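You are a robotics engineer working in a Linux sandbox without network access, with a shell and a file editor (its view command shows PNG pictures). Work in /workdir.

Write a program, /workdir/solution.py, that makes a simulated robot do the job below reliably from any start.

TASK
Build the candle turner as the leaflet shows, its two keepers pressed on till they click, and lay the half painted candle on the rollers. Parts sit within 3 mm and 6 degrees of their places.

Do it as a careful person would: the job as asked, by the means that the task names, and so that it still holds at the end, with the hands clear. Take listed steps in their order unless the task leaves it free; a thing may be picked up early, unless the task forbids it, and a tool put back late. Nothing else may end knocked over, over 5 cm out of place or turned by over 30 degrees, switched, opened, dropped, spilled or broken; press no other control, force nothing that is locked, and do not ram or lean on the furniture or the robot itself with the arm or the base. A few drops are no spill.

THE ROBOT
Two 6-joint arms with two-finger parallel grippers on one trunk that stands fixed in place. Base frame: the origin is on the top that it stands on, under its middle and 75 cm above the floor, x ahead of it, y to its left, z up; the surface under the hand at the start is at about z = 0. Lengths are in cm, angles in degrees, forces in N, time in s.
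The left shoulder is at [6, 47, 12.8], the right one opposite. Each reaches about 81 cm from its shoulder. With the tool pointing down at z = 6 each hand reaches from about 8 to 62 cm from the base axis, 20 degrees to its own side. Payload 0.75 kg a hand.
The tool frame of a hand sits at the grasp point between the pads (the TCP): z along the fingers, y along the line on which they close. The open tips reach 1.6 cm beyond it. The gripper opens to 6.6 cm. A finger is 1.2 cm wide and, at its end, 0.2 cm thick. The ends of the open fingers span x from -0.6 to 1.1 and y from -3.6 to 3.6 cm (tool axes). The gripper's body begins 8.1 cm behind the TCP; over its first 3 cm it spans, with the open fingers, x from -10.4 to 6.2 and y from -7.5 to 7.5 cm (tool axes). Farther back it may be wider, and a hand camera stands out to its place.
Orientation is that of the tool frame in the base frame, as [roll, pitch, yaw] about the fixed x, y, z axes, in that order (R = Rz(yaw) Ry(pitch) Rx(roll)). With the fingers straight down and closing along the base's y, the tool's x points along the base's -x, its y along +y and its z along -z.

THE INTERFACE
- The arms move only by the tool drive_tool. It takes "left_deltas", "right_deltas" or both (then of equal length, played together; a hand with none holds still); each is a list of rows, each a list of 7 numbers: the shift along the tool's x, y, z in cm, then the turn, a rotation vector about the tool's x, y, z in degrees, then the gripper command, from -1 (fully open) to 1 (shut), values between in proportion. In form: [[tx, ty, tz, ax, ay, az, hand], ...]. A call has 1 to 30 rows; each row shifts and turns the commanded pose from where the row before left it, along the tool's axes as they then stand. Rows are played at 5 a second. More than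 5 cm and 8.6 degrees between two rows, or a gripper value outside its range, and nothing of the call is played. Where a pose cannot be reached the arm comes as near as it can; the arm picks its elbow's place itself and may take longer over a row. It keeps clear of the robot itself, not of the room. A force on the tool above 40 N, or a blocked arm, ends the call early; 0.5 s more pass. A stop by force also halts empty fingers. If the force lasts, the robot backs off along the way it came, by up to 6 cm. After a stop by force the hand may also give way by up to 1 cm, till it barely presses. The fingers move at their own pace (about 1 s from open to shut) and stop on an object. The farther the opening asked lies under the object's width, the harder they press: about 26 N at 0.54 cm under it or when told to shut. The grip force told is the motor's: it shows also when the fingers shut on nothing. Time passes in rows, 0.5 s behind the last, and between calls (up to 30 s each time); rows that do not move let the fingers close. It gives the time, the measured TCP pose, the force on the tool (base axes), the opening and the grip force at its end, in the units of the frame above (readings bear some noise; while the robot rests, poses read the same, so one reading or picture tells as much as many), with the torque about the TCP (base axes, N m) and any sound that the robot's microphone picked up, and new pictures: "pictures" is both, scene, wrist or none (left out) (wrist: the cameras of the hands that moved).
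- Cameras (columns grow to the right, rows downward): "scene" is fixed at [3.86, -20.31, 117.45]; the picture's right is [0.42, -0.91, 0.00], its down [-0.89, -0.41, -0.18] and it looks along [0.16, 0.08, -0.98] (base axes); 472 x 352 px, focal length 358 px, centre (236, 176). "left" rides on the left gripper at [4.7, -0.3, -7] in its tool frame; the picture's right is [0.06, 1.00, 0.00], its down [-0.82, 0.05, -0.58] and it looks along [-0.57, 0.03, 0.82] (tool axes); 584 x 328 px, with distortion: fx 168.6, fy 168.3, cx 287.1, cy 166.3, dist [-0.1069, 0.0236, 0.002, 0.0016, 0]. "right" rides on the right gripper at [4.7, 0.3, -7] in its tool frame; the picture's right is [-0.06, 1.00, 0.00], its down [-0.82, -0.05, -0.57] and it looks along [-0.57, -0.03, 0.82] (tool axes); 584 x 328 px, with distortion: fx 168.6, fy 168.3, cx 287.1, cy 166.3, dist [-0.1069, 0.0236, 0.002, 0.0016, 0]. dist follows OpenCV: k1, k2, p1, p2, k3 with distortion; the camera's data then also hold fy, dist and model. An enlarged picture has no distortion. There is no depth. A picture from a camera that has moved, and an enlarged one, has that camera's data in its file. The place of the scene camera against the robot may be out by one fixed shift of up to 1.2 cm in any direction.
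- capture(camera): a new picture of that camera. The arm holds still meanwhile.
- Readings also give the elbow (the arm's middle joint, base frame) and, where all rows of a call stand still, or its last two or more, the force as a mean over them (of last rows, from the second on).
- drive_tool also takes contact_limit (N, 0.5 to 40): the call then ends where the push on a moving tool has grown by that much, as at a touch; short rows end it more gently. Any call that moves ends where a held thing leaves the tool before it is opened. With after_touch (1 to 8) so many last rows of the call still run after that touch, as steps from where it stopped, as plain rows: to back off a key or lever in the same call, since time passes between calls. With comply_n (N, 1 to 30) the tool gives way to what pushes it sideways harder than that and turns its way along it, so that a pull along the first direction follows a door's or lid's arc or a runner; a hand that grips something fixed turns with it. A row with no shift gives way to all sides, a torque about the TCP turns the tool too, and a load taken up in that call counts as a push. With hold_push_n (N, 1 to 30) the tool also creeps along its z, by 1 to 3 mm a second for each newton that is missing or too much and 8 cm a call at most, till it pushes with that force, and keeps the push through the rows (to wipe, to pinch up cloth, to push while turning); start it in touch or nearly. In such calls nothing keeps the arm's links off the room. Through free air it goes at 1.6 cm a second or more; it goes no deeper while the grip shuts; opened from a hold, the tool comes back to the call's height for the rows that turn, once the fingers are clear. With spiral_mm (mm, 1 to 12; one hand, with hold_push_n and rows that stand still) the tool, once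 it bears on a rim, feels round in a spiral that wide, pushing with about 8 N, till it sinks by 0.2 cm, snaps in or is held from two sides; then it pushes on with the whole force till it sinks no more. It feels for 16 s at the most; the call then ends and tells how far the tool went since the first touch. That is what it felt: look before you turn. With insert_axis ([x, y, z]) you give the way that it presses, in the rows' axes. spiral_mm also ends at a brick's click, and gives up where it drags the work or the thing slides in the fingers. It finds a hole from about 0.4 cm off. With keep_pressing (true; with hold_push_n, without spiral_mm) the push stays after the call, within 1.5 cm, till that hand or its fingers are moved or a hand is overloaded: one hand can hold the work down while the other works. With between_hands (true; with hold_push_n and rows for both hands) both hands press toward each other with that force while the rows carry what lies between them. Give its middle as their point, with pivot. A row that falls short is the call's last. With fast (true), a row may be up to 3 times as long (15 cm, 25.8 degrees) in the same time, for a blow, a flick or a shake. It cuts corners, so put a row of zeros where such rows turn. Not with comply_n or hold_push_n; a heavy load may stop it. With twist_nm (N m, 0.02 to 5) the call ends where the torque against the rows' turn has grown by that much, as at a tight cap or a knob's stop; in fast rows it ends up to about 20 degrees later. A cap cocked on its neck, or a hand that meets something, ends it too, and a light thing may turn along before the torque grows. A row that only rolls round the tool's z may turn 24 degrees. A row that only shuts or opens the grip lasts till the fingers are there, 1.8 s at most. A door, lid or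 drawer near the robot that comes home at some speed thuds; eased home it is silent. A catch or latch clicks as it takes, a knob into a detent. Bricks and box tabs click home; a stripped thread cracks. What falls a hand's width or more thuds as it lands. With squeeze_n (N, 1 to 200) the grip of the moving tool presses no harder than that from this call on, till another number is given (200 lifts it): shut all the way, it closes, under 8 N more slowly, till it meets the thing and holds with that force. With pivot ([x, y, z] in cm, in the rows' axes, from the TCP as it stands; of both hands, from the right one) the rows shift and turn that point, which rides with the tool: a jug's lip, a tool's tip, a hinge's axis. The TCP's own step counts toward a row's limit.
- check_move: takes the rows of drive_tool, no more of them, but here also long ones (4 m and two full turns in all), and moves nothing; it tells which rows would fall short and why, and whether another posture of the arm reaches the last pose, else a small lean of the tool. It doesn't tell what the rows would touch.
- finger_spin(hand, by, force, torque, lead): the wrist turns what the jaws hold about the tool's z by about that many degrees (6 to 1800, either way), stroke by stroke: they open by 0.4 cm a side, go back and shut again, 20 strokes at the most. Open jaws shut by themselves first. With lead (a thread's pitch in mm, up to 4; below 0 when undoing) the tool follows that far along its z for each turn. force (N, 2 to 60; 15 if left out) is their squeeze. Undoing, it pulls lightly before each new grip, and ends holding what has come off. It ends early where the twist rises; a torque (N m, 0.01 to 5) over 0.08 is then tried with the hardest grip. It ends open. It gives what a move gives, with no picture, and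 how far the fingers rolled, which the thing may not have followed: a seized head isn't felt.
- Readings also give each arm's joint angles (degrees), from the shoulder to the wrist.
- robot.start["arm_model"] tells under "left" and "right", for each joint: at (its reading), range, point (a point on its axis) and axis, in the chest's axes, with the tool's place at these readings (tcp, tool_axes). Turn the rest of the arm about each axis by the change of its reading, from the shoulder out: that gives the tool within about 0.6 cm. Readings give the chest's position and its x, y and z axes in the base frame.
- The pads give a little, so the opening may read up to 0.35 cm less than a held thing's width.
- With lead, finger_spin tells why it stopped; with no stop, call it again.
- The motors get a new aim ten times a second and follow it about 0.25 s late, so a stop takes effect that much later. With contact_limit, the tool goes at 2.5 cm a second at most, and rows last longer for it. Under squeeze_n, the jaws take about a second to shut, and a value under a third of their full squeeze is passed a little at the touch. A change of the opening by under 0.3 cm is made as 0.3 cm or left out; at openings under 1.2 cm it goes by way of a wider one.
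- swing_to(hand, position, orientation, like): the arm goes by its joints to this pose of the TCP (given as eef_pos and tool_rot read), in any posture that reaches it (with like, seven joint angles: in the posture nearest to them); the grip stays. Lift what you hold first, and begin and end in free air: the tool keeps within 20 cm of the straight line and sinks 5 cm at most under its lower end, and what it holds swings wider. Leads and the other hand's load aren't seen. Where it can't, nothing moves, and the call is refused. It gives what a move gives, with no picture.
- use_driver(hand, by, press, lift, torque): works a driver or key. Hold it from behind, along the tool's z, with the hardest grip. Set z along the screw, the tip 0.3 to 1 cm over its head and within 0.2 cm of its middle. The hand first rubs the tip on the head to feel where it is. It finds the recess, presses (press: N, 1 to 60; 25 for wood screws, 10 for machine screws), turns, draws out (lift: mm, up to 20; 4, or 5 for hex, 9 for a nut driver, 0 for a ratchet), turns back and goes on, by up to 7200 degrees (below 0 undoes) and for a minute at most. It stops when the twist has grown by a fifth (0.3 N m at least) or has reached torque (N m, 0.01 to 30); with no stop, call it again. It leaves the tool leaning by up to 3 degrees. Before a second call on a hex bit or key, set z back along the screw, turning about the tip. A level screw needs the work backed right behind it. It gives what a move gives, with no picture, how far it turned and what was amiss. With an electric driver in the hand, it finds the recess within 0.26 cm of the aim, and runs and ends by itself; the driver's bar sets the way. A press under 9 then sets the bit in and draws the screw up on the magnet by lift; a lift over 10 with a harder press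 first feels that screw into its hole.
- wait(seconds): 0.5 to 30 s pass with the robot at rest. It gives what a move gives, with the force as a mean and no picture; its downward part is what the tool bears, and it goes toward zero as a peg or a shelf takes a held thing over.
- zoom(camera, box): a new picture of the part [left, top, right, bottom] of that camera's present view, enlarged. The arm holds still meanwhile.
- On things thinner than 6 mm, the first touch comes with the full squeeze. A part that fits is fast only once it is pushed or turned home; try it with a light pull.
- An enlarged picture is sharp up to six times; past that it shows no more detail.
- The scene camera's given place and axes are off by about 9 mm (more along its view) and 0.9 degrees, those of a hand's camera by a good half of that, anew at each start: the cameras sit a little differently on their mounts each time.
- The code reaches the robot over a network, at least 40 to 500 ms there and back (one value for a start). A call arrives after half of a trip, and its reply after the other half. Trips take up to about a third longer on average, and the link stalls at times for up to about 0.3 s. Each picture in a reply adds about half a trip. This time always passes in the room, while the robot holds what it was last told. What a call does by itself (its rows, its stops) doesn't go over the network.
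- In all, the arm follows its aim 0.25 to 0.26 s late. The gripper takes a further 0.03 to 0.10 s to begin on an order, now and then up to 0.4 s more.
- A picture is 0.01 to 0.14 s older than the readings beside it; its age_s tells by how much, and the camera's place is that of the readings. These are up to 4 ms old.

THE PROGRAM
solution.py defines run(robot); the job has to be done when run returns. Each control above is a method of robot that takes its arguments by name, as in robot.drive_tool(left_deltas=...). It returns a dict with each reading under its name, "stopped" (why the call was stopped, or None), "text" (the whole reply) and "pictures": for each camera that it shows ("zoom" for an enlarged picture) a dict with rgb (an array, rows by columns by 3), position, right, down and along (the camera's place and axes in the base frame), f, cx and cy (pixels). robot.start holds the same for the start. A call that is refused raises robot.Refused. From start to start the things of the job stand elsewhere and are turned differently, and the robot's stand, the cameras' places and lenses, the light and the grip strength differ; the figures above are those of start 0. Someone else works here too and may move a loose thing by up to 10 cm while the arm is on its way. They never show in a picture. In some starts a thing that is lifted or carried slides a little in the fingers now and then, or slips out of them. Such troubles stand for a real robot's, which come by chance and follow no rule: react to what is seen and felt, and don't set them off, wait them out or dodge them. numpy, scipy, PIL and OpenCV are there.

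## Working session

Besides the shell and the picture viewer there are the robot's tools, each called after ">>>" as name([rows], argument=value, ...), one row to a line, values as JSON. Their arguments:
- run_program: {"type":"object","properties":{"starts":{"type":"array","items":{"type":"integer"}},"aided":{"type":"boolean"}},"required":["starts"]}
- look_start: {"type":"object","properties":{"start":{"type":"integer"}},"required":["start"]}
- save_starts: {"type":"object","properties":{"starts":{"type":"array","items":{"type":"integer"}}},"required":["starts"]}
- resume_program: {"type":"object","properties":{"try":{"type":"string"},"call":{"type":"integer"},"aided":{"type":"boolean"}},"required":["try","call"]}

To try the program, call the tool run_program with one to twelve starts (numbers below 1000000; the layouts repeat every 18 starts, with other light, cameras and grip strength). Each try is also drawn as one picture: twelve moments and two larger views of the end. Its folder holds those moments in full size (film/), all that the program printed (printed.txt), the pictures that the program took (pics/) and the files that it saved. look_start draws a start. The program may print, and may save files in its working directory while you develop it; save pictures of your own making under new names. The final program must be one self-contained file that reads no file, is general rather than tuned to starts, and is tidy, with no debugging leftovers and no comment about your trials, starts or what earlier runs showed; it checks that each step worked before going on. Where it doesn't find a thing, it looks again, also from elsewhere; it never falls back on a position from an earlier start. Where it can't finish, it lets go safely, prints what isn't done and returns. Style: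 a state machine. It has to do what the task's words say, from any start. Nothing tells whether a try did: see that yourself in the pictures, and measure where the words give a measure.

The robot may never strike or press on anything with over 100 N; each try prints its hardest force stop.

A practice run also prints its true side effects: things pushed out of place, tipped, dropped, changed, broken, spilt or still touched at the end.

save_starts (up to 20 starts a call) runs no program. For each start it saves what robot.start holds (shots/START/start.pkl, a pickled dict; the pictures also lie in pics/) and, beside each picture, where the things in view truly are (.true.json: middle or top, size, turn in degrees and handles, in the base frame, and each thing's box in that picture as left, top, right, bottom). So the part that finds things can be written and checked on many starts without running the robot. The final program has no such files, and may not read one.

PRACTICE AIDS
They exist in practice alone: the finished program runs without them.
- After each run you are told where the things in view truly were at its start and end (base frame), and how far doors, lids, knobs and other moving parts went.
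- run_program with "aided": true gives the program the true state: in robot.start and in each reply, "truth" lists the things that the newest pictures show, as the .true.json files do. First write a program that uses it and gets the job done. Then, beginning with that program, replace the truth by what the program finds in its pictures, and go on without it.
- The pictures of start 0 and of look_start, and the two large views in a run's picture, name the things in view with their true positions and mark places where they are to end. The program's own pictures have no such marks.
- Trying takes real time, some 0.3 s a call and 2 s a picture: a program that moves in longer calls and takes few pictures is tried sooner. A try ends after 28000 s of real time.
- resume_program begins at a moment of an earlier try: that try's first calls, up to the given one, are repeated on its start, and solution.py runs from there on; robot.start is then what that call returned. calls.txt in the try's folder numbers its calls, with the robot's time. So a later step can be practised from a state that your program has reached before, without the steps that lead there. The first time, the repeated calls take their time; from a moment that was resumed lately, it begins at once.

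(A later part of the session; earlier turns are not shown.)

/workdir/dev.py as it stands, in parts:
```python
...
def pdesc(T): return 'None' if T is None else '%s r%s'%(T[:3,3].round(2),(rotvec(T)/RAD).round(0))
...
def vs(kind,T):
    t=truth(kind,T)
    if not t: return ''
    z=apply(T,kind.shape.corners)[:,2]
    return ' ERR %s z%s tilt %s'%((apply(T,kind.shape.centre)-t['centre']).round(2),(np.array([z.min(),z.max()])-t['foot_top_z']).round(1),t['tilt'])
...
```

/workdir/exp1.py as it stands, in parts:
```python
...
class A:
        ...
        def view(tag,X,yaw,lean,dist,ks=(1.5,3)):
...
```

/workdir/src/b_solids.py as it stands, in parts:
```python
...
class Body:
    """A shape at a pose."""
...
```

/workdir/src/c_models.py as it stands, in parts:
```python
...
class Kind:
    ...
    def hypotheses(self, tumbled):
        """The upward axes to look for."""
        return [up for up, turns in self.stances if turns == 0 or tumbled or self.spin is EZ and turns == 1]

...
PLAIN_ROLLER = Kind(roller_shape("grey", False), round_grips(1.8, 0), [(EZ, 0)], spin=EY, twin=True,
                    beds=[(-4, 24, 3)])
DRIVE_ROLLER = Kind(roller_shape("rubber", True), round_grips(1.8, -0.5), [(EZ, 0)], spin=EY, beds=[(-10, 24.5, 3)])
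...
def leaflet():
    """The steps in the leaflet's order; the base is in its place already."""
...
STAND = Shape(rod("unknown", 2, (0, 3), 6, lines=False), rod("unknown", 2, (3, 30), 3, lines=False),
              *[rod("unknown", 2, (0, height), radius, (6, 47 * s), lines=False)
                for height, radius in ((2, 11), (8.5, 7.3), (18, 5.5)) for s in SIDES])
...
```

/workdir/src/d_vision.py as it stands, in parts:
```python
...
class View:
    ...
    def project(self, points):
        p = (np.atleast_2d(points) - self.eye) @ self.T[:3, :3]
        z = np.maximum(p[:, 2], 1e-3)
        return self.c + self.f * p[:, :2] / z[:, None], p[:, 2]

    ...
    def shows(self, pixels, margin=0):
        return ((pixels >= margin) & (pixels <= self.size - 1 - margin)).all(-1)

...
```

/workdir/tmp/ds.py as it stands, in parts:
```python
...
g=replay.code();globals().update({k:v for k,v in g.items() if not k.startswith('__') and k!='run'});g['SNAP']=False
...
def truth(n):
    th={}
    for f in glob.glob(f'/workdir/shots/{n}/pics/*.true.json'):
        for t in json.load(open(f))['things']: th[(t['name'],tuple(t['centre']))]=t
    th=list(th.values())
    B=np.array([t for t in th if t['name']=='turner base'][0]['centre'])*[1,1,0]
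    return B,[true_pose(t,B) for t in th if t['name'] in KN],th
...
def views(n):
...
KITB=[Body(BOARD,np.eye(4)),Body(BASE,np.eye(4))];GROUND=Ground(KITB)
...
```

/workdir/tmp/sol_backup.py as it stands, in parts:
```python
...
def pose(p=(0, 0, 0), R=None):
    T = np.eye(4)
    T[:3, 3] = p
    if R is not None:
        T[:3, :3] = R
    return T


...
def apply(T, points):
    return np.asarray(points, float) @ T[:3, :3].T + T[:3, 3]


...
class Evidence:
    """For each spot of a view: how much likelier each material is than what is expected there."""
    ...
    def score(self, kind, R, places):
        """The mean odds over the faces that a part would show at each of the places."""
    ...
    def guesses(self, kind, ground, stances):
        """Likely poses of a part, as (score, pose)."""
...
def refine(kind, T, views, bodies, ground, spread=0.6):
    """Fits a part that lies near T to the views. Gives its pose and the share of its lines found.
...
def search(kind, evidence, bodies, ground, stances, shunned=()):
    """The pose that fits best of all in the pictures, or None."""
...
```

```bash
cd /workdir && cat src/j_machine.py
```

```text
# ----------------------------------------------------------------------------- the job


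class Part(Body):
    """A part of the kit; T is None while its place isn't known."""

    def __init__(self, kind):
        super().__init__(kind.shape, None)
        self.kind, self.seated, self.tumbled = kind, False, False
        self.shunned = []


class Dropped(Exception):
    """The part has left the fingers."""


class Builder:
    """The state machine. Each state is a method that returns the next state."""

    TRIES = 8

    def __init__(self, robot):
        self.arms = {side: Arm(robot, side) for side in ("left", "right")}
        self.scene = SceneCamera(robot)
        self.steps = leaflet()
        self.parts = [Part(step.kind) for step in self.steps]
        self.base = Body(BASE, np.eye(4))
        self.kit = [Body(BOARD, np.eye(4)), self.base]
        self.stand = None
        self.board = Ground(self.kit)
        self.arm = self.step = self.part = self.hold = self.target = None
        self.ready, self.holding = set(), False

    def run(self):
        state = self.set_up
        while state:
            try:
                state = state()
            except Dropped:
                state = self.recover

    # ---- what is where

    def others(self):
        """Everything that is known, but for the part in work."""
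        return [*self.kit, self.stand] + [p for p in self.parts if p.T is not None and p is not self.part]

    def everything(self):
        lying = self.part is not None and self.part.T is not None and not self.holding
        return self.others() + [self.part] * lying

    def ground(self):
        return Ground([p for p in self.others() if isinstance(p, Part) and p.seated] + [self.stand], self.board)

    @property
    def load(self):
        return Body(self.part.shape, self.arm.tool @ self.hold.grip)

    def look(self, at, zoom=1.3):
        """A picture from the working hand, its pose corrected against the kit."""
        arm = self.arm
        view = arm.picture(zoom, at)
        carried = [arm.fingers] + ([self.load] if self.holding else [])
        arm.cast = balance(view, self.everything() + carried)
        view.sure = arm.calibrate(view, self.kit, self.everything(), carried)
        view.fingers = arm.fingers
        return view

    def overview(self):
        """Enlarged pictures of the whole workplace from the scene camera."""
        spots = [np.array([x, y, 1.0]) for x in (-18, 6) for y in (-26, 1, 28)]
        return [self.scene.picture(self.scene.zoom_for(40, p), p) for p in spots]

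    def seek(self, part, views):
        """Searches the views for a part; true if it is found."""
        known = [b for b in self.everything() if b is not part]
        evidence = [Evidence(v, known) for v in views]
        T = search(part.kind, evidence, known, self.ground(), part.kind.hypotheses(part.tumbled), part.shunned)
        if T is not None:
            part.T = T
        return T is not None

    # ---- moves

    def travel(self, goal):
        """Takes the working hand up, across and down to a pose, no higher than it has to."""
        arm, start = self.arm, self.arm.tool
        points = np.r_[PALM[::2], finger_points(max(arm.jaw, arm.opening))[::2]]
        if self.holding:
            points = np.r_[points, apply(self.hold.grip, self.part.kind.hull)]
        bodies = self.everything()
        for level in min(start[2, 3], goal[2, 3]) + np.arange(0, 20, 1.5):
            a, b = (shifted(T, max(level - T[2, 3], 0) * EZ) for T in (start, goal))
            poses = [a] + [arm.true(q) for q in arm.route(a, b, 2.5)]
            swept = np.concatenate([apply(T, points) for T in poses])
            if clearance(swept, bodies) > 1.6 and swept[:, 2].min() > 5.2:
                break
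        arm.move(*([a, b] if a[2, 3] > start[2, 3] + 0.01 else [b]))
        self.check_hold()
        if b[2, 3] > goal[2, 3] + 0.01:
            self.move(goal, pace=1.8)

    def move(self, goal, pace=1.0, **options):
        reply = self.arm.move(goal, pace=pace, **options)
        self.check_hold()
        return reply

    def rise(self, height, pace=1.3):
        self.move(shifted(self.arm.tool, height * EZ), pace)
        if not self.arm.synced:
            self.arm.sync()

    def check_hold(self):
        if self.holding and self.arm.opening < self.hold.width - 0.6:
            raise Dropped

    def park(self):
        if self.arm:
            self.travel(self.arm.stand @ self.arm.park)
            self.arm = None

    def use(self, arm):
        """Makes an arm the working one; on its first use it learns where it truly is."""
        if arm is not self.arm:
            self.park()
            self.arm = arm
        if arm.side in self.ready:
            return
        spots = {"right": [((-6, -10, 16), 0, 10), ((-3, 2, 14), 40, 10), ((-2, -6, 13), -10, -5)],
                 "left": [((-6, 20, 17), -30, 10), ((-3, 16, 16), -60, 20), ((-8, 18, 14), -20, 15)]}[arm.side]
        good, mounted = 0, False
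        for spot in spots * 2:
            self.travel(tool_pose(*spot))
            mounted = mounted or arm.find_mount()
            good += self.look(apply(arm.tool, [2, 0, 8])).sure
            if good == 3:
                break
        self.ready.add(arm.side)

    def down_to(self, height, pace=0.3, free=False):
        """Lowers the part toward a height over its target and tells where it has got to from there."""
        self.move(self.hold.tool_for(shifted(self.target, height * EZ)), pace=pace, free=free)
        return gap(self.load.T, self.target)[:3]

    def feel_round(self):
        """Has the part, which stands on a rim, feel for the way in."""
        arm = self.arm
        arm.drive([arm.aim] * 3, hold_push_n=8, spiral_mm=4, insert_axis=(-arm.tool[2, :3]).tolist())
        self.check_hold()
        arm.sync()

    def bear_down(self, tool, forces):
        """Pushes harder and harder at a pose of the tool till there is a click or it sinks too far."""
        arm, aim = self.arm, tool
        for force in forces:
            drift = gap(arm.tool, tool, TIP)
            if arm.clicks or drift[2] < -0.35:
                break
            aim = nudged(aim, -0.6 * drift * [1, 1, 0, 1, 1, 1], apply(tool, TIP))
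            arm.push(aim, force)
            self.check_hold()

    def let_go(self):
        """Opens the fingers as far as there is room, and draws them off the part."""
        arm, hold = self.arm, self.hold
        self.part.T, self.holding = self.load.T, False
        arm.grip(hold.width + max(room_to_open(hold, self.part.kind, self.part.T, self.others()), 0.6))
        if arm.opening < arm.jaw - 0.25:
            arm.grip(hold.width + 0.1)
        self.rise_clear()

    def rise_clear(self):
        """Lifts the empty hand till its fingers have room to open wide, and opens them."""
        points = apply(self.arm.tool, np.concatenate([finger_points(o) for o in (0, 2.2, 4.4, OPEN)]))
        heights = (h for h in np.arange(1, 9, 0.5) if clearance(points + h * EZ, self.everything()) > 0.6)
        self.rise(next(heights, 9), 0.7)
        self.arm.jaw = OPEN
        self.rise(2.5)

    def look_at_load(self):
        return self.look(self.load.centre, 1.0 if self.part.shape.size > 6 else 1.4)

    def feel_load(self, view, margin):
        """Finds from a picture whether the part has slid or turned in the fingers.

        A change is believed where it fits better by the margin.
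        """
        tool = view.T @ inv(self.arm.mount)
        pinch, axes = apply(tool, PINCH), np.kron(np.eye(2), tool[:3, :3])
        bodies = self.others() + [Body(view.fingers.shape, tool)]

        def fit_with(slide, twist, reach, guess=np.zeros(6)):
            doubt = axes @ np.diag([slide, 0.03, slide, 0.15 * twist * RAD, twist * RAD, 0.15 * twist * RAD]) ** 2 @ axes.T
            return match([view], [Body(self.part.shape, tool @ self.hold.grip)], bodies, doubt, pinch,
                         reach=reach, guess=axes @ guess)

        fit = prefer([fit_with(0.005, 0.05, [4]), fit_with(0.1, 2, [10, 6, 4])], margin)
        if fit.found < 0.85:
            starts = [np.array([x, 0, z, 0, a * RAD, 0]) for x, z, a in
                      [(0, 0, a) for a in (0, -7, 7, -15, 15, -25, 25)] + [(-0.7, 0, 0), (0.7, 0, 0), (0, 0.6, 0)]]
            wide = max((fit_with(0.6, 12, [14, 7, 4], start) for start in starts), key=lambda f: f.found)
            fit = prefer([fit, wide], 0.08)
        if fit.found > 0.35:
            self.hold.grip = inv(tool) @ fit.move @ tool @ self.hold.grip
        return fit.found

    def find_seat(self, view):
        """Finds from a picture where the base, which has some play, and with it the seat truly is."""
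        hand = [view.fingers] + [self.load] * self.holding
        others = [b for b in self.others() if b is not self.base] + hand
        fit = match([view], [Body(BASE, np.eye(4))], others, [0.08, 0.08, 0.01, 1e-4, 1e-4, 0.3 * RAD],
                    np.zeros(3), reach=(6, 4))
        if fit.found > 0.5:
            self.base.T = fit.move
        self.target = self.base.T @ self.seat

    def find_pins(self, view):
        """Moves the target with the post under it, which may lean in its slot."""
        post = self.step.on.part
        upright = Body(post.shape, self.base.T @ self.step.on.seat)
        others = [b for b in self.others() if b is not post] + [view.fingers] + [self.load] * self.holding
        fit = match([view], [upright], others, [0.04, 0.03, 0.01, 1.5 * RAD, 0.3 * RAD, 0.4 * RAD],
                    upright.T[:3, 3], reach=(8, 5, 4))
        if fit.found > 0.5:
            post.T = fit.move @ upright.T
            self.target = fit.move @ self.target

    def miss(self, T):
        """How far a pose of the part is from its seat: sideways, upward, and in degrees."""
        kind, seat = self.part.kind, self.base.T @ self.step.seat
        d = apply(T, kind.shape.centre) - apply(seat, kind.shape.centre)
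        if kind.spin is None:
            off = min(angle(T, S) for S in kind.alike(seat))
        else:
            along = (T[:3, :3] @ kind.spin) @ kind.spin
            off = np.arccos(min(abs(along) if kind.twin else along, 1)) / RAD
        return np.linalg.norm(d[:2]), d[2], off

    # ---- states

    def set_up(self):
        """Clears the view, finds the kit and takes stock of the parts."""
        for arm in self.arms.values():
            arm.sync()
            arm.move(arm.park)
        kit = self.scene.find_kit(self.kit)
        if kit is None:
            print("The kit's board could not be found.")
            return None
        self.stand = Body(STAND, inv(kit))
        for arm in self.arms.values():
            arm.stand = inv(kit)
        views = self.overview()
        evidence = [Evidence(v, self.others()) for v in views]
        for part in self.parts:
            taken = [p.centre for p in self.parts if p.T is not None and p.kind is part.kind]
            part.T = search(part.kind, evidence, self.others(), self.board, part.kind.hypotheses(False), taken)
        return self.choose

    def choose(self):
        """Takes up the first step that is still open."""
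        self.part = None
        self.step = next((s for s in self.steps if s.part is None), None)
        if self.step is None:
            return self.finish
        loose = [p for p in self.parts if p.kind is self.step.kind and not p.seated]
        self.part = min(loose, key=lambda p: 30 if p.T is None else np.linalg.norm(p.centre - self.step.seat[:3, 3] * [1, 3, 1]))
        return self.find if self.part.T is None else self.prepare

    def find(self):
        """Looks for the part: from the scene camera, then with each hand from several places."""
        self.part.T = None
        self.park()
        if self.seek(self.part, self.overview()):
            return self.prepare
        for side, spots in (("right", [(-2, -24), (-4, 0), (-22, -12)]), ("left", [(-4, 26), (-20, 24)])):
            self.use(self.arms[side])
            self.arm.jaw = OPEN
            for x, y in spots:
                self.travel(tool_pose((x, y, 20), 0, 5))
                if self.seek(self.part, [self.look(apply(self.arm.tool, [2, 0, 8]), 1.0)]):
                    return self.prepare
        return self.retry(self.find)

    def retry(self, state):
        self.step.tries += 1
        return state if self.step.tries < self.TRIES else self.finish

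    def prepare(self):
        """Decides how to take the part and where to."""
        way = plan(self.step, self.part.T, self.arms, self.others())
        if way is None:
            self.part.shunned.append(self.part.centre)
            return self.retry(self.find)
        self.hold, self.target, self.final = way
        self.seat = self.target
        return self.approach

    def approach(self):
        """Brings the open hand over the part and makes sure of its place."""
        part, hold = self.part, self.hold
        self.use(hold.arm)
        self.arm.jaw = OPEN
        self.travel(shifted(hold.tool_for(part.T), 7 * EZ))
        views, ground, planned = [], self.ground(), part.T
        for height in (2.5, 0):
            views.append(self.look(part.centre))
            bodies = self.others() + [views[-1].fingers]
            T, found = refine(part.kind, part.T, views[-1:], bodies, ground, 0.6 if height else 0.25)
            if found < 0.35:
                if height == 0:
                    self.rise(6)
                self.arm.grip(OPEN)
                if not self.seek(part, [self.look(part.centre, 1.0)]):
                    return self.retry(self.find)
                return self.retry(self.prepare)
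            part.T = T
            if np.linalg.norm(gap(T, planned)[:3]) > 1.5 or angle(T, planned) > 15:
                return self.retry(self.prepare)
            self.arm.jaw = hold.opening
            self.move(shifted(hold.tool_for(part.T), height * EZ), pace=1.2 if height else 0.8)
        return self.grasp

    def grasp(self):
        """Shuts the fingers on the part and lifts it."""
        arm, hold = self.arm, self.hold
        if arm.tool[2, 3] < hold.tool_for(self.part.T)[2, 3] + 0.45:
            arm.grip(0, rows=3)
            if -0.45 < arm.opening - hold.width < 0.3:
                off = gap(inv(arm.tool) @ self.part.T, hold.grip, apply(inv(hold.grip), PINCH))
                hold.grip = nudged(hold.grip, off * [1, 0, 1, 0, 1, 0], PINCH)
                self.holding = True
                self.rise(2.5)
                return self.bring if self.final else self.set_down
            arm.grip(hold.opening)
        self.rise(4)
        return self.retry(self.approach)

    def set_down(self):
        """Puts the part down at a place from which it can be taken better."""
        self.travel(self.hold.tool_for(shifted(self.target, 2.5 * EZ)))
        self.feel_load(self.look_at_load(), 0.04)
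        self.down_to(0.6, 0.6, free=True)
        self.down_to(-0.1)
        self.let_go()
        self.part.T = self.board.settle(self.part.kind, self.part.T)
        return self.prepare

    def bring(self):
        """Brings the part over its seat and lines it up by sight."""
        step = self.step
        self.travel(self.hold.tool_for(shifted(self.target, step.aside + (step.entry + 2) * EZ)))
        view = self.look_at_load()
        self.feel_load(view, -0.05 if step.tries % 2 else 0.04)
        self.find_seat(view)
        if step.on:
            self.find_pins(view)
        self.down_to(step.entry + 1.0, 0.7, free=True)
        view = self.look_at_load()
        self.feel_load(view, 0.1)
        if not step.on:
            self.find_seat(view)
        for height in (0.55, 0.45, 0.35, 0.3, 0.25):
            if np.linalg.norm(self.down_to(step.entry + height, free=True)[:2]) < 0.06 + 0.1 * (step.drop > 0):
                break
        return self.insert

    def sink(self):
        """Lowers the part into its seat by stages. False as soon as it stays behind."""
        step = self.step
        floor = step.drop or -0.15
        now = min(gap(self.load.T, self.target)[2], step.entry)
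        for height in np.unique(np.maximum(now - np.array([0.45, 0.85, 2]), floor))[::-1]:
            if self.down_to(height)[2] > max(height, 0) + 0.3:
                return False
        return True

    def insert(self):
        """Lowers the part into its seat, feeling for the way in where that is needed."""
        step = self.step
        self.arm.clicks = 0
        home = self.sink()
        if not home and step.firm:
            self.bear_down(self.hold.tool_for(shifted(self.target, 0.2 * EZ)), [step.firm])
            home = gap(self.load.T, self.target)[2] < 0.4
        if not home and step.tries >= step.feel:
            self.feel_round()
            home = self.arm.clicks > 0 or self.sink()
        if home and step.on:
            self.bear_down(self.hold.tool_for(self.target), (7, 11, 15, 19))
            step.clicked = self.arm.clicks > 0
            self.target = shifted(self.base.T @ self.seat, gap(self.load.T, self.target)[2] * EZ)
            self.down_to(0)
        else:
            self.feel_load(self.look_at_load(), 0.08)
            sideways, high, off = self.miss(self.load.T)
            if (not home or high > step.drop + 0.4 or off > 3.5) and self.retry(self.bring) == self.bring:
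                self.rise(step.entry + 0.8 - high, 0.6)
                return self.bring
        self.let_go()
        return self.check

    def check(self):
        """Looks whether the part sits in its place."""
        part, step = self.part, self.step
        view = self.look(part.centre, 1.0 if part.shape.size > 6 else 1.4)
        self.find_seat(view)
        body = Body(part.shape, self.target)
        fit = match([view], [body], self.others() + [view.fingers], [0.3, 0.3, 0.15, 2 * RAD, 2 * RAD, 2 * RAD],
                    body.centre, reach=(10, 6, 4))
        part.T = fit.move @ body.T
        sideways, high, off = self.miss(part.T)
        if fit.found > 0.4 and sideways < 0.45 and abs(high) < 0.3 and off < 4:
            if step.on and not step.clicked:
                return self.retry(self.press)
            part.T, part.seated, step.part = self.target, True, part
            return self.choose
        return self.retry(self.prepare)

    def press(self):
        """Presses a keeper home with the tips of the shut fingers."""
        arm, step = self.arm, self.step
        top = self.hold.tool_for(self.target)
        top = shifted(top, apply(self.target, (0, 0, self.part.shape.high[2])) - apply(top, TIP))
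        arm.grip(0.2, rows=3)
        self.move(shifted(top, 1.0 * EZ))
        self.move(shifted(top, 0.3 * EZ), 0.3)
        self.move(shifted(top, -0.1 * EZ), 0.3, free=False)
        arm.clicks = 0
        self.bear_down(top, (10, 16, 22, 28))
        step.clicked = arm.clicks > 0 or step.tries >= 3
        self.rise_clear()
        return self.check

    def recover(self):
        """After a drop: clears the hand and has the part looked for."""
        self.holding = False
        self.part.T, self.part.tumbled = None, True
        self.arm.grip(OPEN)
        self.rise(5)
        return self.retry(self.find)

    def finish(self):
        self.park()
        for step in self.steps:
            if step.part is None:
                print("Not done:", step.name)


def run(robot):
    Builder(robot).run()
```

```bash
cd /workdir && cat dev.py; cat tmp/plantest.py; cat tmp/at.py; cat tmp/t6.py; cat tmp/ds.py; cat replay.py
```

```text
# ---- dev only
import pickle as _pk, time as _time, traceback as _tb, sys as _sys
np.set_printoptions(suppress=True,linewidth=200,precision=2)
_T=[None];_out=[];SNAP=True
def say(*a):
    t=_T[0];_out.append('%3d %4.0f '%(len(t.log)-1,t.t)+' '.join(str(x) for x in a))
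class Tap:
    def __init__(s,robot):
        s._r=robot;s.start=robot.start;s.Refused=robot.Refused;s.log=[('start',{},s._strip(robot.start))];s.extra=[];s.t=0
    def _strip(s,r):
        r=dict(r);r['pictures']={k:{a:b for a,b in p.items() if a!='rgb'} for k,p in r.get('pictures',{}).items()};return r
    def __getattr__(s,name):
        f=getattr(s._r,name)
        def call(**k):
            try: r=f(**k)
            except s.Refused as e:
                s.log.append((name,k,str(e)));say('REFUSED',name,e);raise
            s.log.append((name,k,s._strip(r)));s.t=r.get('time_s',s.t)
            if name!='zoom' and brief(r): say('   !',brief(r))
            return r
        return call
    def save(s): _pk.dump((s.log,s.extra),open('log.pkl','wb'));open('trace.txt','w').write('\n'.join(_out)+'\n')
def brief(reply):
    keep=[l for l in reply['text'].split('\n') if not l.startswith(('left_','right_','chest','time_s','left joints','right joints'))]
    return ' | '.join(keep)
def fmt(d): return '%s %s'%(d[:3].round(2),(d[3:]/RAD).round(1))
def draw(view,targets,others=(),scale=2,img=None,col=(0,255,0)):
    if img is None: img=cv2.resize(view.rgb[:,:,::-1],None,fx=scale,fy=scale,interpolation=cv2.INTER_CUBIC).copy()
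    o=Outline(view,targets,others,spacing=4,limit=3000)
    for uv,pl in zip(o.uv,o.plain):
        p=((uv+.5)*scale-.5)*16
        cv2.circle(img,(int(p[0]),int(p[1])),12,(0,255,255) if pl else col,-1,cv2.LINE_AA,4)
    return img
def snap(v,targets,others=(),tag=''):
    if SNAP: cv2.imwrite('ov%03d_%s.jpg'%(len(_T[0].log)-1,tag),draw(v,targets,others,scale=1.5),[1,80])
def _wrap(owner,name):
    def deco(g):
        f=owner[name] if isinstance(owner,dict) else getattr(owner,name)
        def w(*a,**k): return g(f,*a,**k)
        w.__name__=name
        if isinstance(owner,dict): owner[name]=w
        else: setattr(owner,name,w)
    return deco
_last={};_ev=[]
def pdesc(T): return 'None' if T is None else '%s r%s'%(T[:3,3].round(2),(rotvec(T)/RAD).round(0))
for _n in [n for n in 'set_up choose find prepare approach grasp set_down bring lay insert check recover finish press review inspect'.split() if hasattr(Builder,n)]:
    def _g(f,s,_n=_n):
        say('==',_n,s.step.name if s.step else '', 'tries %d'%s.step.tries if s.step and s.step.tries else '');return f(s)
    _wrap(Builder,_n)(_g)
@_wrap(globals(),'match')
def _(f,*a,**k):
    r=f(*a,**k);_last['fit']=r;_last.get('all',[]).append(r);return r
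@_wrap(globals(),'plan')
def _(f,step,T,*a):
    r=f(step,T,*a)
    if r: 
        G=r[0].tool_for(T);say('  plan',r[0].arm.side,pdesc(T),'tilt %.0f w%.1f open %.1f'%(np.arccos(-G[2,2])/RAD,r[0].width,r[0].opening),'seat' if r[2] else pdesc(r[1]))
    return r
@_wrap(globals(),'search')
def _(f,kind,*a,**k):
    _last['insearch']=1;r=f(kind,*a,**k);_last['insearch']=0;say('  search ->',pdesc(r));return r
@_wrap(globals(),'refine')
def _(f,kind,T,views,bodies,*a,**k):
    r=f(kind,T,views,bodies,*a,**k)
    if not _last.get('insearch'): say('  refine %.2f'%r[1],fmt(gap(r[0],T,kind.shape.centre)),pdesc(r[0]),vs(kind,r[0]));snap(views[-1],[Body(kind.shape,r[0])],bodies,'refine')
    return r
@_wrap(Arm,'calibrate')
def _(f,s,v,*a,**k):
    T=v.T;r=f(s,v,*a,**k);say('  cal %.2f %d'%(_last['fit'].found,_last['fit'].count),fmt(gap(v.T,T)),'' if r else 'FAILED');return r
@_wrap(Arm,'find_mount')
def _(f,s):
    T=s.mount;_last['all']=[];r=f(s);say('  mount',r,np.array([x.found for x in _last.pop('all')]),fmt(gap(s.mount,T)));return r
@_wrap(Arm,'move')
def _(f,s,*g,**k):
    r=f(s,*g,**k);say('  move',s.side[0],s.tool[:3,3].round(1),fmt(gap(s.tool,g[-1],PINCH)),'w%.2f'%s.opening,s.force.round(0));return r
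@_wrap(Arm,'grip')
def _(f,s,*g,**k):
    r=f(s,*g,**k);say('  grip w%.2f'%s.opening,r[s.side+'_finger_force']);return r
@_wrap(Builder,'feel_load')
def _(f,s,v,*a):
    g=s.hold.grip;r=f(s,v,*a);tool=v.T@inv(s.arm.mount)
    say('  load %.2f'%r,fmt(gap(s.hold.grip,g,apply(inv(g),PINCH))),'vs target',fmt(gap(s.load.T,s.target)),vs(s.part.kind,tool@s.hold.grip))
    dump(s,'load',v,grip=g,after=s.hold.grip,truth=truth(s.part.kind,tool@s.hold.grip),margin=a[0])
    snap(v,[Body(s.part.shape,tool@s.hold.grip)]+s.others(),[Body(v.fingers.shape,tool)],'load');return r
@_wrap(Builder,'find_seat')
def _(f,s,v):
    f(s,v);say('  base %.2f'%_last['fit'].found,fmt(gap(s.base.T,np.eye(4))))
@_wrap(Builder,'find_pins')
def _(f,s,v):
    T=s.target;f(s,v);say('  pins %.2f %d'%(_last['fit'].found,_last['fit'].count),fmt(gap(s.target,T)));snap(v,[s.step.on.part],s.others()+[v.fingers,s.load],'pins')
@_wrap(Arm,'push')
def _(f,s,goal,force):
    r=f(s,goal,force);b=_last['b'];say('  pushed',force,fmt(gap(s.tool,goal,TIP)),'load',fmt(gap(b.load.T,b.target)) if b.holding else '',s.force.round(0));return r
NAMES={POST:'end post',PLAIN_ROLLER:'plain roller',DRIVE_ROLLER:'drive roller',KEEPER:'axle keeper',REST:'hand rest',POT:'lacquer pot',CANDLE:'half painted candle'}
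def truth(kind,T):
    r=_T[0].log[-1][2];tr=r.get('truth') if isinstance(r,dict) else None
    if not tr: return None
    tr=tr if isinstance(tr,list) else tr['things']
    st=_T[0].start['truth'];st=st if isinstance(st,list) else st['things']
    B=np.array([t for t in tr+st if t['name']=='turner kit board'][0]['centre'])*[1,1,0]-[.5,0,0]
    c=apply(T,kind.shape.centre);ts=[t for t in tr if t['name']==NAMES[kind]]
    if not ts: return None
    t=min(ts,key=lambda t:np.linalg.norm(t['centre']-B-c));return dict(t,centre=t['centre']-B)
def vs(kind,T):
    t=truth(kind,T)
    if not t: return ''
    z=apply(T,kind.shape.corners)[:,2]
    return ' ERR %s z%s tilt %s'%((apply(T,kind.shape.centre)-t['centre']).round(2),(np.array([z.min(),z.max()])-t['foot_top_z']).round(1),t['tilt'])
def dump(s,tag,v,**k):
    _T[0].extra.append(dict(k,tag=tag,call=len(_T[0].log)-1,T=v.T,cast=v.cast,mount=s.arm.mount,opening=s.arm.opening,step=s.steps.index(s.step),part=s.parts.index(s.part),parts=[p.T for p in s.parts],base=s.base.T,stand=s.stand.T,target=s.target,tries=s.step.tries))
@_wrap(Builder,'miss')
def _(f,s,T):
    r=f(s,T);say('  miss %.2f %.2f %.1f'%r,'fit %.2f'%_last['fit'].found,vs(s.part.kind,T));return r
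@_wrap(Builder,'retry')
def _(f,s,st):
    _ev.append('%s:%s'%(s.step.name,st.__name__));return f(s,st)
@_wrap(Builder,'look')
def _(f,s,*a,**k):
    v=f(s,*a,**k);_last['view']=v
    if s.part is not None: dump(s,'look',v,holding=s.holding)
    return v
def run(robot):
    t=_T[0]=Tap(robot)
    try: _last['b']=Builder(t);_last['b'].run()
    except Exception: say(_tb.format_exc());print(_tb.format_exc()[-600:])
    finally: t.save();print('retries',_ev)
import sys,json,pickle,time,glob
src=''.join(open(f).read() for f in sorted(glob.glob('src/[a-i]_*.py')));exec(src)
np.set_printoptions(suppress=True,linewidth=200,precision=1)
class R: pass
KN={'end post':POST,'plain roller':PLAIN_ROLLER,'drive roller':DRIVE_ROLLER,'hand rest':REST,'half painted candle':CANDLE,'lacquer pot':POT,'axle keeper':KEEPER}
def true_pose(t,B):
    k=KN[t['name']];c=np.array(t['centre'])-B
    if k is POT and t['tilt']>45: R=turn(EZ,t['yaw'])@turn(EX,90)
    elif k in(KEEPER,REST): R=turn(EZ,t['yaw']+90)
    else: R=np.eye(3)
    return k,pose(c-R@k.shape.centre,R)
def load(n):
    r=R();r.start=pickle.load(open(f'shots/{n}/start.pkl','rb'))
    th={}
    for f in glob.glob(f'shots/{n}/pics/*.true.json'):
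        for t in json.load(open(f))['things']: th[(t['name'],tuple(t['centre']))]=t
    th=list(th.values())
    B=np.array([t for t in th if t['name']=='turner base'][0]['centre'])*[1,1,0]
    return r,B,[true_pose(t,B) for t in th if t['name'] in KN]
def desc(a,T):
    return 'tilt%3.0f yaw%4.0f m%2.0f'%(np.degrees(np.arccos(-T[2,2]))*np.sign(-T[2,0]+1e-6),np.degrees(np.arctan2(-T[0,1],T[1,1])),a.margin(T))
if __name__=='__main__':
  G=Ground([Body(KIT,np.eye(4))])
  for n in map(int,sys.argv[1:]):
    r,B,parts=load(n);arms={s:Arm(r,s) for s in('left','right')}
    for a in arms.values(): a.stand=pose(-B)
    parts=[[k,G.settle(k,T),0] for k,T in parts];print('start',n,B,len(parts))
    for st in leaflet():
        c=[p for p in parts if p[0] is st.kind and not p[2]]
        if not c: print('  missing',st.name);continue
        p=min(c,key=lambda p:np.linalg.norm(p[1][:3,3]-st.seat[:3,3]*[1,3,1]))
        W=[Body(KIT,np.eye(4)),Body(STAND,pose(-B))]+[Body(q[0].shape,q[1]) for q in parts if q is not p]
        for i in range(3):
            t=time.time();o=plan(st,p[1],arms,W)
            if o is None: print('  NO PLAN',st.name,p[1][:3,3]);break
            h,S,fin=o
            print('  %-13s %-5s'%(st.name,h.arm.side),p[1][:3,3],desc(h.arm,h.tool_for(p[1])),'open %.1f'%h.opening,'->','seat' if fin else S[:3,3],desc(h.arm,h.tool_for(S)),'%.1fs'%(time.time()-t))
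            p[1]=S
            if fin: break
        p[1]=st.seat;p[2]=1
import sys,os,shutil,pickle
sys.path.insert(0,'/workdir')
import replay,numpy as np,cv2
def state(run,upto,own=None):
    r=replay.Fake('/workdir/runs/'+run,upto+1);g=replay.code(own);g['SNAP']=False
    os.makedirs('/workdir/tmp/replay',exist_ok=True);os.chdir('/workdir/tmp/replay')
    try: g['run'](r)
    except replay.End as e: pass
    os.chdir('/workdir')
    return g,g['_last']['b'],g['_last']['view']
exec(open('/workdir/tmp/ds.py').read())
import time
mode=sys.argv[1];ns=[int(a) for a in sys.argv[2:]] or range(18)
if 'nobed' in mode:
    og=Evidence.guesses
    Evidence.guesses=lambda s,k,*a: og(s,k,*a)[len(k.beds):]
for n in ns:
    B=truth(n)[0];vs=views(n)[:6];W=[*KITB,Body(STAND,pose(-B))];t0=time.time()
    ev=[Evidence(v,W) for v in vs];got=[];line=[]
    for st in leaflet():
        k=st.kind;taken=[apply(T,k.shape.centre) for kk,T in got if kk is k and T is not None]
        T=search(k,ev,W+[Body(kk.shape,T) for kk,T in got if T is not None],GROUND,k.hypotheses('tumble' in mode),taken);got.append((k,T))
        if T is None: line.append('MISS '+st.name);continue
        tt=min((t for kk,t in world(n) if kk is k),key=lambda t:np.linalg.norm(gap(t,T,k.shape.centre)[:3]))
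        e=np.linalg.norm(gap(tt,T,k.shape.centre)[:3]);a=min(angle(S,T) for S in k.alike(tt)) if k.spin is None else np.degrees(np.arccos(min(1,(abs if k.twin else float)((T[:3,:3]@k.spin)@(tt[:3,:3]@k.spin)))))
        if e>.4 or a>5: line.append('%s %.1f %.0f'%(st.name,e,a))
    print(n,'%.1fs'%(time.time()-t0),line)
import sys,os,json,glob,pickle;sys.path.insert(0,'/workdir')
import replay,numpy as np,cv2
g=replay.code();globals().update({k:v for k,v in g.items() if not k.startswith('__') and k!='run'});g['SNAP']=False
class _L: log=[0];t=0
g['_T'][0]=_L
KN={'end post':POST,'plain roller':PLAIN_ROLLER,'drive roller':DRIVE_ROLLER,'hand rest':REST,'half painted candle':CANDLE,'lacquer pot':POT,'axle keeper':KEEPER}
NAME={id(v):k for k,v in KN.items()}
def true_pose(t,B):
    k=KN[t['name']];c=np.array(t['centre'])-B
    if k is POT and t['tilt']>45: R=turn(EZ,t['yaw'])@turn(EX,90)
    elif k in(KEEPER,REST): R=turn(EZ,t['yaw']+90)
    else: R=np.eye(3)
    return k,pose(c-R@k.shape.centre,R)
def truth(n):
    th={}
    for f in glob.glob(f'/workdir/shots/{n}/pics/*.true.json'):
        for t in json.load(open(f))['things']: th[(t['name'],tuple(t['centre']))]=t
    th=list(th.values())
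    B=np.array([t for t in th if t['name']=='turner base'][0]['centre'])*[1,1,0]
    return B,[true_pose(t,B) for t in th if t['name'] in KN],th
def folder(n): return '/workdir/runs/%s_start%d'%('012' if n<9 else '013',n)
def views(n):
    d=folder(n);r=replay.Fake(d);out=[]
    for i,T,cast,f,sure in pickle.load(open(d+'/log.pkl','rb'))[1][:0] or pickle.load(open(d+'/log.pkl','rb'))[1]:
        out.append([i,T,cast,f,sure])
    for j in range(6): out[j][0]-=5-j
    vs=[]
    for i,T,cast,f,sure in out:
        v=View(r.fill(i)['pictures']['zoom'],T);balance(v,KITB);v.sure=sure;v.fingers=f and Body(finger_shape(f[1]),f[0]);v.call=i;vs.append(v)
    return vs
KITB=[Body(BOARD,np.eye(4)),Body(BASE,np.eye(4))];GROUND=Ground(KITB)
TR=pickle.load(open('/workdir/tmp/colours.pkl','rb'))[1]
def world(n): return [(KN[k],T) for k,T in TR[n]]
"""python3 replay.py RUN_DIR [upto]: replays a run's replies to the present code, in tmp/replay."""
import sys,os,glob,pickle,shutil,numpy as np
from PIL import Image
class End(BaseException): pass
class Fake:
    class Refused(Exception): pass
    def __init__(s,d,upto=10**9):
        s.d=os.path.abspath(d);s.log=pickle.load(open(d+'/log.pkl','rb'))[0];s.i=0;s.upto=upto;s.files=dict(zip([i for i,l in enumerate(s.log) if l[0]=='zoom'],sorted(glob.glob(s.d+'/pics/*_zoom.png'),key=lambda f:int(os.path.basename(f).split('_')[0]))));s.start=s.fill(0)
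    def fill(s,i):
        r=dict(s.log[i][2]);r['pictures']={k:dict(p,rgb=np.array(Image.open(s.files[i] if i else '%s/pics/000_%s.png'%(s.d,k)).convert('RGB'))) for k,p in r['pictures'].items()};return r
    def __getattr__(s,name):
        def call(**k):
            s.i+=1
            if s.i>=min(len(s.log),s.upto) or s.log[s.i][0]!=name: raise End('call %d: %s'%(s.i,name))
            if isinstance(s.log[s.i][2],str): raise s.Refused(s.log[s.i][2])
            return s.fill(s.i)
        return call
def code(own=None):
    g={};exec(compile(open(own).read() if own else ''.join(open(f).read() for f in sorted(glob.glob('/workdir/src/*.py'))+['/workdir/dev.py']),'sol','exec'),g);return g
if __name__=='__main__':
    r=Fake(sys.argv[1],int(sys.argv[2]) if len(sys.argv)>2 else 10**9);g=code()
    shutil.rmtree('/workdir/tmp/replay',ignore_errors=True);os.makedirs('/workdir/tmp/replay');os.chdir('/workdir/tmp/replay')
    try: g['run'](r)
    except End as e: print('ended',e)
```

```bash
cd /workdir && sed -i 's/Ground(\[Body(KIT,np.eye(4))\])/Ground([Body(BOARD,np.eye(4)),Body(BASE,np.eye(4))])/; s/W=\[Body(KIT,np.eye(4)),/W=[Body(BOARD,np.eye(4)),Body(BASE,np.eye(4)),/' tmp/plantest.py && (time python3 tmp/plantest.py 1 6 12 > tmp/o1.txt 2>&1 &  python3 tmp/t6.py bed > tmp/o2.txt 2>&1; wait); cat tmp/o1.txt tmp/o2.txt
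```

```text
start 1 [ 38.  -11.5   0. ] 9
  right post    right [  5.  -17.5   0.9] tilt  0 yaw  -0 m52 open 3.2 -> seat tilt  0 yaw  -0 m49 0.0s
  left post     left  [ 5.  17.5  0.9] tilt  8 yaw  -0 m29 open 3.2 -> [-13.    5.    0.9] tilt  8 yaw -60 m27 1.0s
  left post     right [-13.    5.    0.9] tilt  8 yaw 120 m49 open 3.2 -> seat tilt  8 yaw  -0 m28 0.0s
  drive roller  right [-10.   24.5   3. ] tilt 23 yaw  90 m21 open 3.6 -> seat tilt 23 yaw  90 m41 0.0s
  plain roller  right [-4. 24.  3.] tilt 23 yaw  90 m21 open 3.6 -> seat tilt 23 yaw  90 m43 0.1s
  right keeper  right [ 10.8 -29.2   0.9] tilt  0 yaw  12 m46 open 3.4 -> seat tilt  0 yaw  -0 m52 0.0s
  left keeper   left  [ 7.5 28.   0.9] tilt  0 yaw-119 m35 open 3.4 -> [-13.   14.    0.9] tilt  0 yaw -60 m37 0.6s
  left keeper   right [-13.   14.    0.9] tilt -8 yaw 120 m24 open 3.4 -> seat tilt -8 yaw 180 m30 0.0s
  hand rest     right [-14.3  -5.9   0.9] tilt  0 yaw  14 m43 open 4.0 -> seat tilt  0 yaw  90 m41 0.0s
  lacquer pot   right [-18.6 -15.    1.6] tilt-45 yaw-179 m27 open 4.8 -> [  8.  -28.    0.9] tilt 45 yaw -30 m29 0.8s
  lacquer pot   right [  8.  -28.    0.9] tilt  0 yaw  15 m50 open 4.8 -> seat tilt  0 yaw  15 m49 0.4s
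  candle        right [ -4.  -24.6   2.8] tilt  0 yaw  90 m41 open 4.0 -> seat tilt  0 yaw  90 m40 0.1s
start 6 [ 33.  -16.5   0. ] 9
  right post    right [  5.  -17.5   0.9] tilt  0 yaw  -0 m47 open 3.2 -> seat tilt  0 yaw  -0 m49 0.0s
  left post     right [ 5.  17.5  0.9] tilt 15 yaw  -0 m25 open 3.2 -> seat tilt 15 yaw  -0 m45 0.0s
  drive roller  right [-10.1  24.5   3. ] tilt  8 yaw  90 m25 open 3.6 -> seat tilt  8 yaw  90 m48 0.1s
  plain roller  right [-4. 24.  3.] tilt 15 yaw  90 m26 open 3.6 -> seat tilt 15 yaw  90 m44 0.1s
  right keeper  right [  7.2 -27.6   0.9] tilt  0 yaw  35 m42 open 3.4 -> seat tilt  0 yaw  -0 m56 0.0s
  left keeper   left  [-0.3 30.6  0.9] tilt  0 yaw -88 m48 open 3.4 -> [-10.   23.    0.9] tilt  0 yaw -30 m45 0.9s
  left keeper   right [-10.   23.    0.9] tilt  8 yaw 150 m22 open 3.4 -> seat tilt  8 yaw  -0 m45 0.0s
  hand rest     right [-21.5   3.7   0.5] tilt  4 yaw  43 m45 open 4.0 -> seat tilt -3 yaw  90 m51 0.0s
  lacquer pot   right [-21.7 -18.6   1.6] tilt 47 yaw-166 m24 open 4.8 -> [-10.  -34.    0.9] tilt-45 yaw -15 m40 1.0s
  lacquer pot   right [-10.  -34.    0.9] tilt  0 yaw -15 m27 open 4.8 -> seat tilt  0 yaw  15 m44 0.4s
  candle        right [ -4.  -24.6   2.8] tilt  0 yaw  90 m39 open 4.0 -> seat tilt  0 yaw  90 m53 0.1s
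start 12 [ 38.  -11.5   0. ] 9
  right post    right [  5.  -17.5   0.9] tilt  0 yaw  -0 m52 open 3.2 -> seat tilt  0 yaw  -0 m49 0.0s
  left post     left  [ 5.  17.5  0.9] tilt  8 yaw  -0 m29 open 3.2 -> [-13.    5.    0.9] tilt  8 yaw -60 m27 1.0s
  left post     right [-13.    5.    0.9] tilt  8 yaw 120 m49 open 3.2 -> seat tilt  8 yaw  -0 m28 0.0s
  drive roller  right [-10.   24.5   3. ] tilt 23 yaw  90 m21 open 3.6 -> seat tilt 23 yaw  90 m41 0.0s
  plain roller  right [-4. 24.  3.] tilt 23 yaw  90 m21 open 3.6 -> seat tilt 23 yaw  90 m43 0.1s
  right keeper  right [ 12.3 -28.4   0.9] tilt  0 yaw  69 m44 open 3.4 -> seat tilt  0 yaw  -0 m52 0.0s
  left keeper   left  [11.4 27.7  0.9] tilt  0 yaw -46 m28 open 3.4 -> [-13.   14.    0.9] tilt  0 yaw -60 m37 0.6s
  left keeper   right [-13.   14.    0.9] tilt -8 yaw 120 m24 open 3.4 -> seat tilt -8 yaw 180 m30 0.0s
  hand rest     right [-20.8   0.9   0. ] tilt  0 yaw  96 m44 open 4.0 -> seat tilt  0 yaw  90 m41 0.1s
  lacquer pot   right [-18.7 -25.4   1.6] tilt 40 yaw  -5 m19 open 4.2 -> [-10.  -34.    0.9] tilt-53 yaw -45 m37 0.9s
  lacquer pot   right [-10.  -34.    0.9] tilt  0 yaw  -0 m36 open 4.8 -> seat tilt  0 yaw  15 m49 0.6s
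  candle        right [ -4.  -24.6   2.8] tilt  0 yaw  90 m41 open 4.0 -> seat tilt  0 yaw  90 m40 0.1s
0 15.3s []
1 14.9s []
2 14.7s ['plain roller 6.0 1']
3 15.0s ['hand rest 0.2 6']
4 16.6s []
5 16.1s []
6 14.8s ['hand rest 0.5 15', 'lacquer pot 0.2 10']
7 15.0s []
8 14.7s []
9 15.4s []
10 15.9s ['plain roller 6.0 5']
11 14.4s []
12 14.0s ['left post 0.5 0', 'left keeper 0.5 0']
13 14.7s []
14 22.9s ['left post 0.6 28']
15 15.0s []
16 14.9s []
17 14.4s []
real	0m10.464s
user	0m10.122s
sys	0m0.097s
```

```bash
cd /workdir && cat > tmp/t14.py <<'E'
exec(open('/workdir/tmp/ds.py').read())
n=int(sys.argv[1])
B=truth(n)[0];vs=views(n)[:6];W=[*KITB,Body(STAND,pose(-B))]
ev=[Evidence(v,W) for v in vs];got=[]
for st in leaflet()[:4]:
    k=st.kind;taken=[apply(T,k.shape.centre) for kk,T in got if kk is k and T is not None]
    bodies=W+[Body(kk.shape,T) for kk,T in got if T is not None]
    if k in(PLAIN_ROLLER,DRIVE_ROLLER):
        gs=sorted((g for e in ev for g in e.guesses(k,GROUND,k.hypotheses(False))),key=lambda g:-g[0])
        for s,T in gs[:8]:
            seen=[e for e in ev if e.view.shows(e.view.project(T[:3,3])[0][0])]
            T2,f=refine(k,T,[e.view for e in seen],bodies,GROUND)
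            print(st.name,'%.2f'%s,pdesc(T),'->',pdesc(T2),'%.2f'%f,[round(float(e.score(k,T2[:3,:3],T2[None,:3,3])[0]),2) for e in seen])
    T=search(k,ev,bodies,GROUND,k.hypotheses(False),taken);got.append((k,T));print(pdesc(T))
cv2.imwrite('tmp/a.png',np.vstack([np.hstack([v.rgb[:,:,::-1] for v in vs[i:i+3]]) for i in (0,3)]))
E
python3 tmp/t14.py 2
```

```text
[ 5.03 17.51  0.9 ] r[ 0. -0. -0.]
[  5.02 -17.56   0.9 ] r[-0. -0.  0.]Traceback (most recent call last):
  File "/workdir/tmp/t14.py", line 12, in <module>
    T2,f=refine(k,T,[e.view for e in seen],bodies,GROUND)
         ~~~~~~^^^^^^^^^^^^^^^^^^^^^^^^^^^^^^^^^^^^^^^^^^
  File "sol", line 1852, in w
  File "sol", line 1878, in _
  File "sol", line 1918, in vs
  File "sol", line 1909, in truth
TypeError: 'int' object is not subscriptable
```

```bash
cd /workdir && sed -i 's/^class _L: log=\[0\];t=0/class _L: log=[(0,0,0)];t=0/' tmp/ds.py && python3 tmp/t14.py 2
```

```text
[ 5.03 17.51  0.9 ] r[ 0. -0. -0.]
[  5.02 -17.56   0.9 ] r[-0. -0.  0.]
drive roller 2.67 [-10.   24.5   3. ] r[0. 0. 0.] -> [-10.01  24.53   2.99] r[-0.  0. -0.] 0.88 [1.86, 2.11, 2.18]
drive roller 2.62 [-10.   24.5   3. ] r[0. 0. 0.] -> [-10.01  24.53   2.99] r[-0.  0. -0.] 0.88 [1.86, 2.11, 2.18]
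drive roller 2.33 [-10.   24.5   3. ] r[0. 0. 0.] -> [-10.01  24.53   2.99] r[-0.  0. -0.] 0.88 [1.86, 2.11, 2.18]
drive roller 2.28 [-9.94 24.35  2.97] r[0. 0. 0.] -> [-10.01  24.54   3.  ] r[ 0. -0. -0.] 0.89 [1.88, 2.11, 2.18]
drive roller 2.23 [-10.05  24.04   2.97] r[0. 0. 0.] -> [-10.01  24.54   3.  ] r[ 0. -0. -0.] 0.89 [1.88, 2.11, 2.18]
drive roller 2.19 [-10.    24.47   2.97] r[0. 0. 0.] -> [-10.01  24.53   3.  ] r[-0.  0. -0.] 0.88 [1.87, 2.11, 2.18]
drive roller 2.07 [-9.82 24.66  2.97] r[0. 0. 0.] -> [-10.01  24.54   3.  ] r[ 0. -0. -0.] 0.89 [1.88, 2.11, 2.18]
drive roller 2.01 [-10.19  24.85   2.97] r[0. 0. 0.] -> [-10.01  24.54   3.  ] r[ 0. -0. -0.] 0.89 [1.88, 2.11, 2.18]
[-10.01  24.53   2.99] r[-0.  0. -0.]
plain roller 2.75 [-4. 24.  3.] r[0. 0. 0.] -> [-3.94 24.05  3.  ] r[0. 0. 0.] 0.81 [1.68, 2.1, 2.21, 2.21]
plain roller 2.74 [-4. 24.  3.] r[0. 0. 0.] -> [-3.94 24.05  3.  ] r[0. 0. 0.] 0.81 [1.68, 2.1, 2.21, 2.21]
plain roller 2.62 [-4. 24.  3.] r[0. 0. 0.] -> [-3.94 24.05  3.  ] r[0. 0. 0.] 0.81 [1.68, 2.1, 2.21, 2.21]
plain roller 2.24 [-3.96 23.47  2.97] r[0. 0. 0.] -> [-3.94 24.05  3.  ] r[0. 0. 0.] 0.81 [1.68, 2.1, 2.21, 2.23]
plain roller 2.21 [-3.94 24.72  2.97] r[0. 0. 0.] -> [-3.94 24.04  3.  ] r[0. 0. 0.] 0.81 [2.1, 2.21, 2.2]
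plain roller 2.20 [-10.05  24.98   2.97] r[0. 0. 0.] -> [-10.02  24.46   2.97] r[ 0. -0. -0.] 0.81 [1.64, 1.88, 2.21]
plain roller 2.19 [-4.07 23.15  2.97] r[0. 0. 0.] -> [-3.94 24.04  3.  ] r[0. 0. 1.] 0.82 [1.68, 2.1, 2.21, 2.21]
plain roller 2.18 [-4. 24.  3.] r[0. 0. 0.] -> [-3.94 24.05  3.  ] r[0. 0. 0.] 0.81 [1.68, 2.1, 2.21, 2.21]
[-10.02  24.46   2.97] r[ 0. -0. -0.]
```

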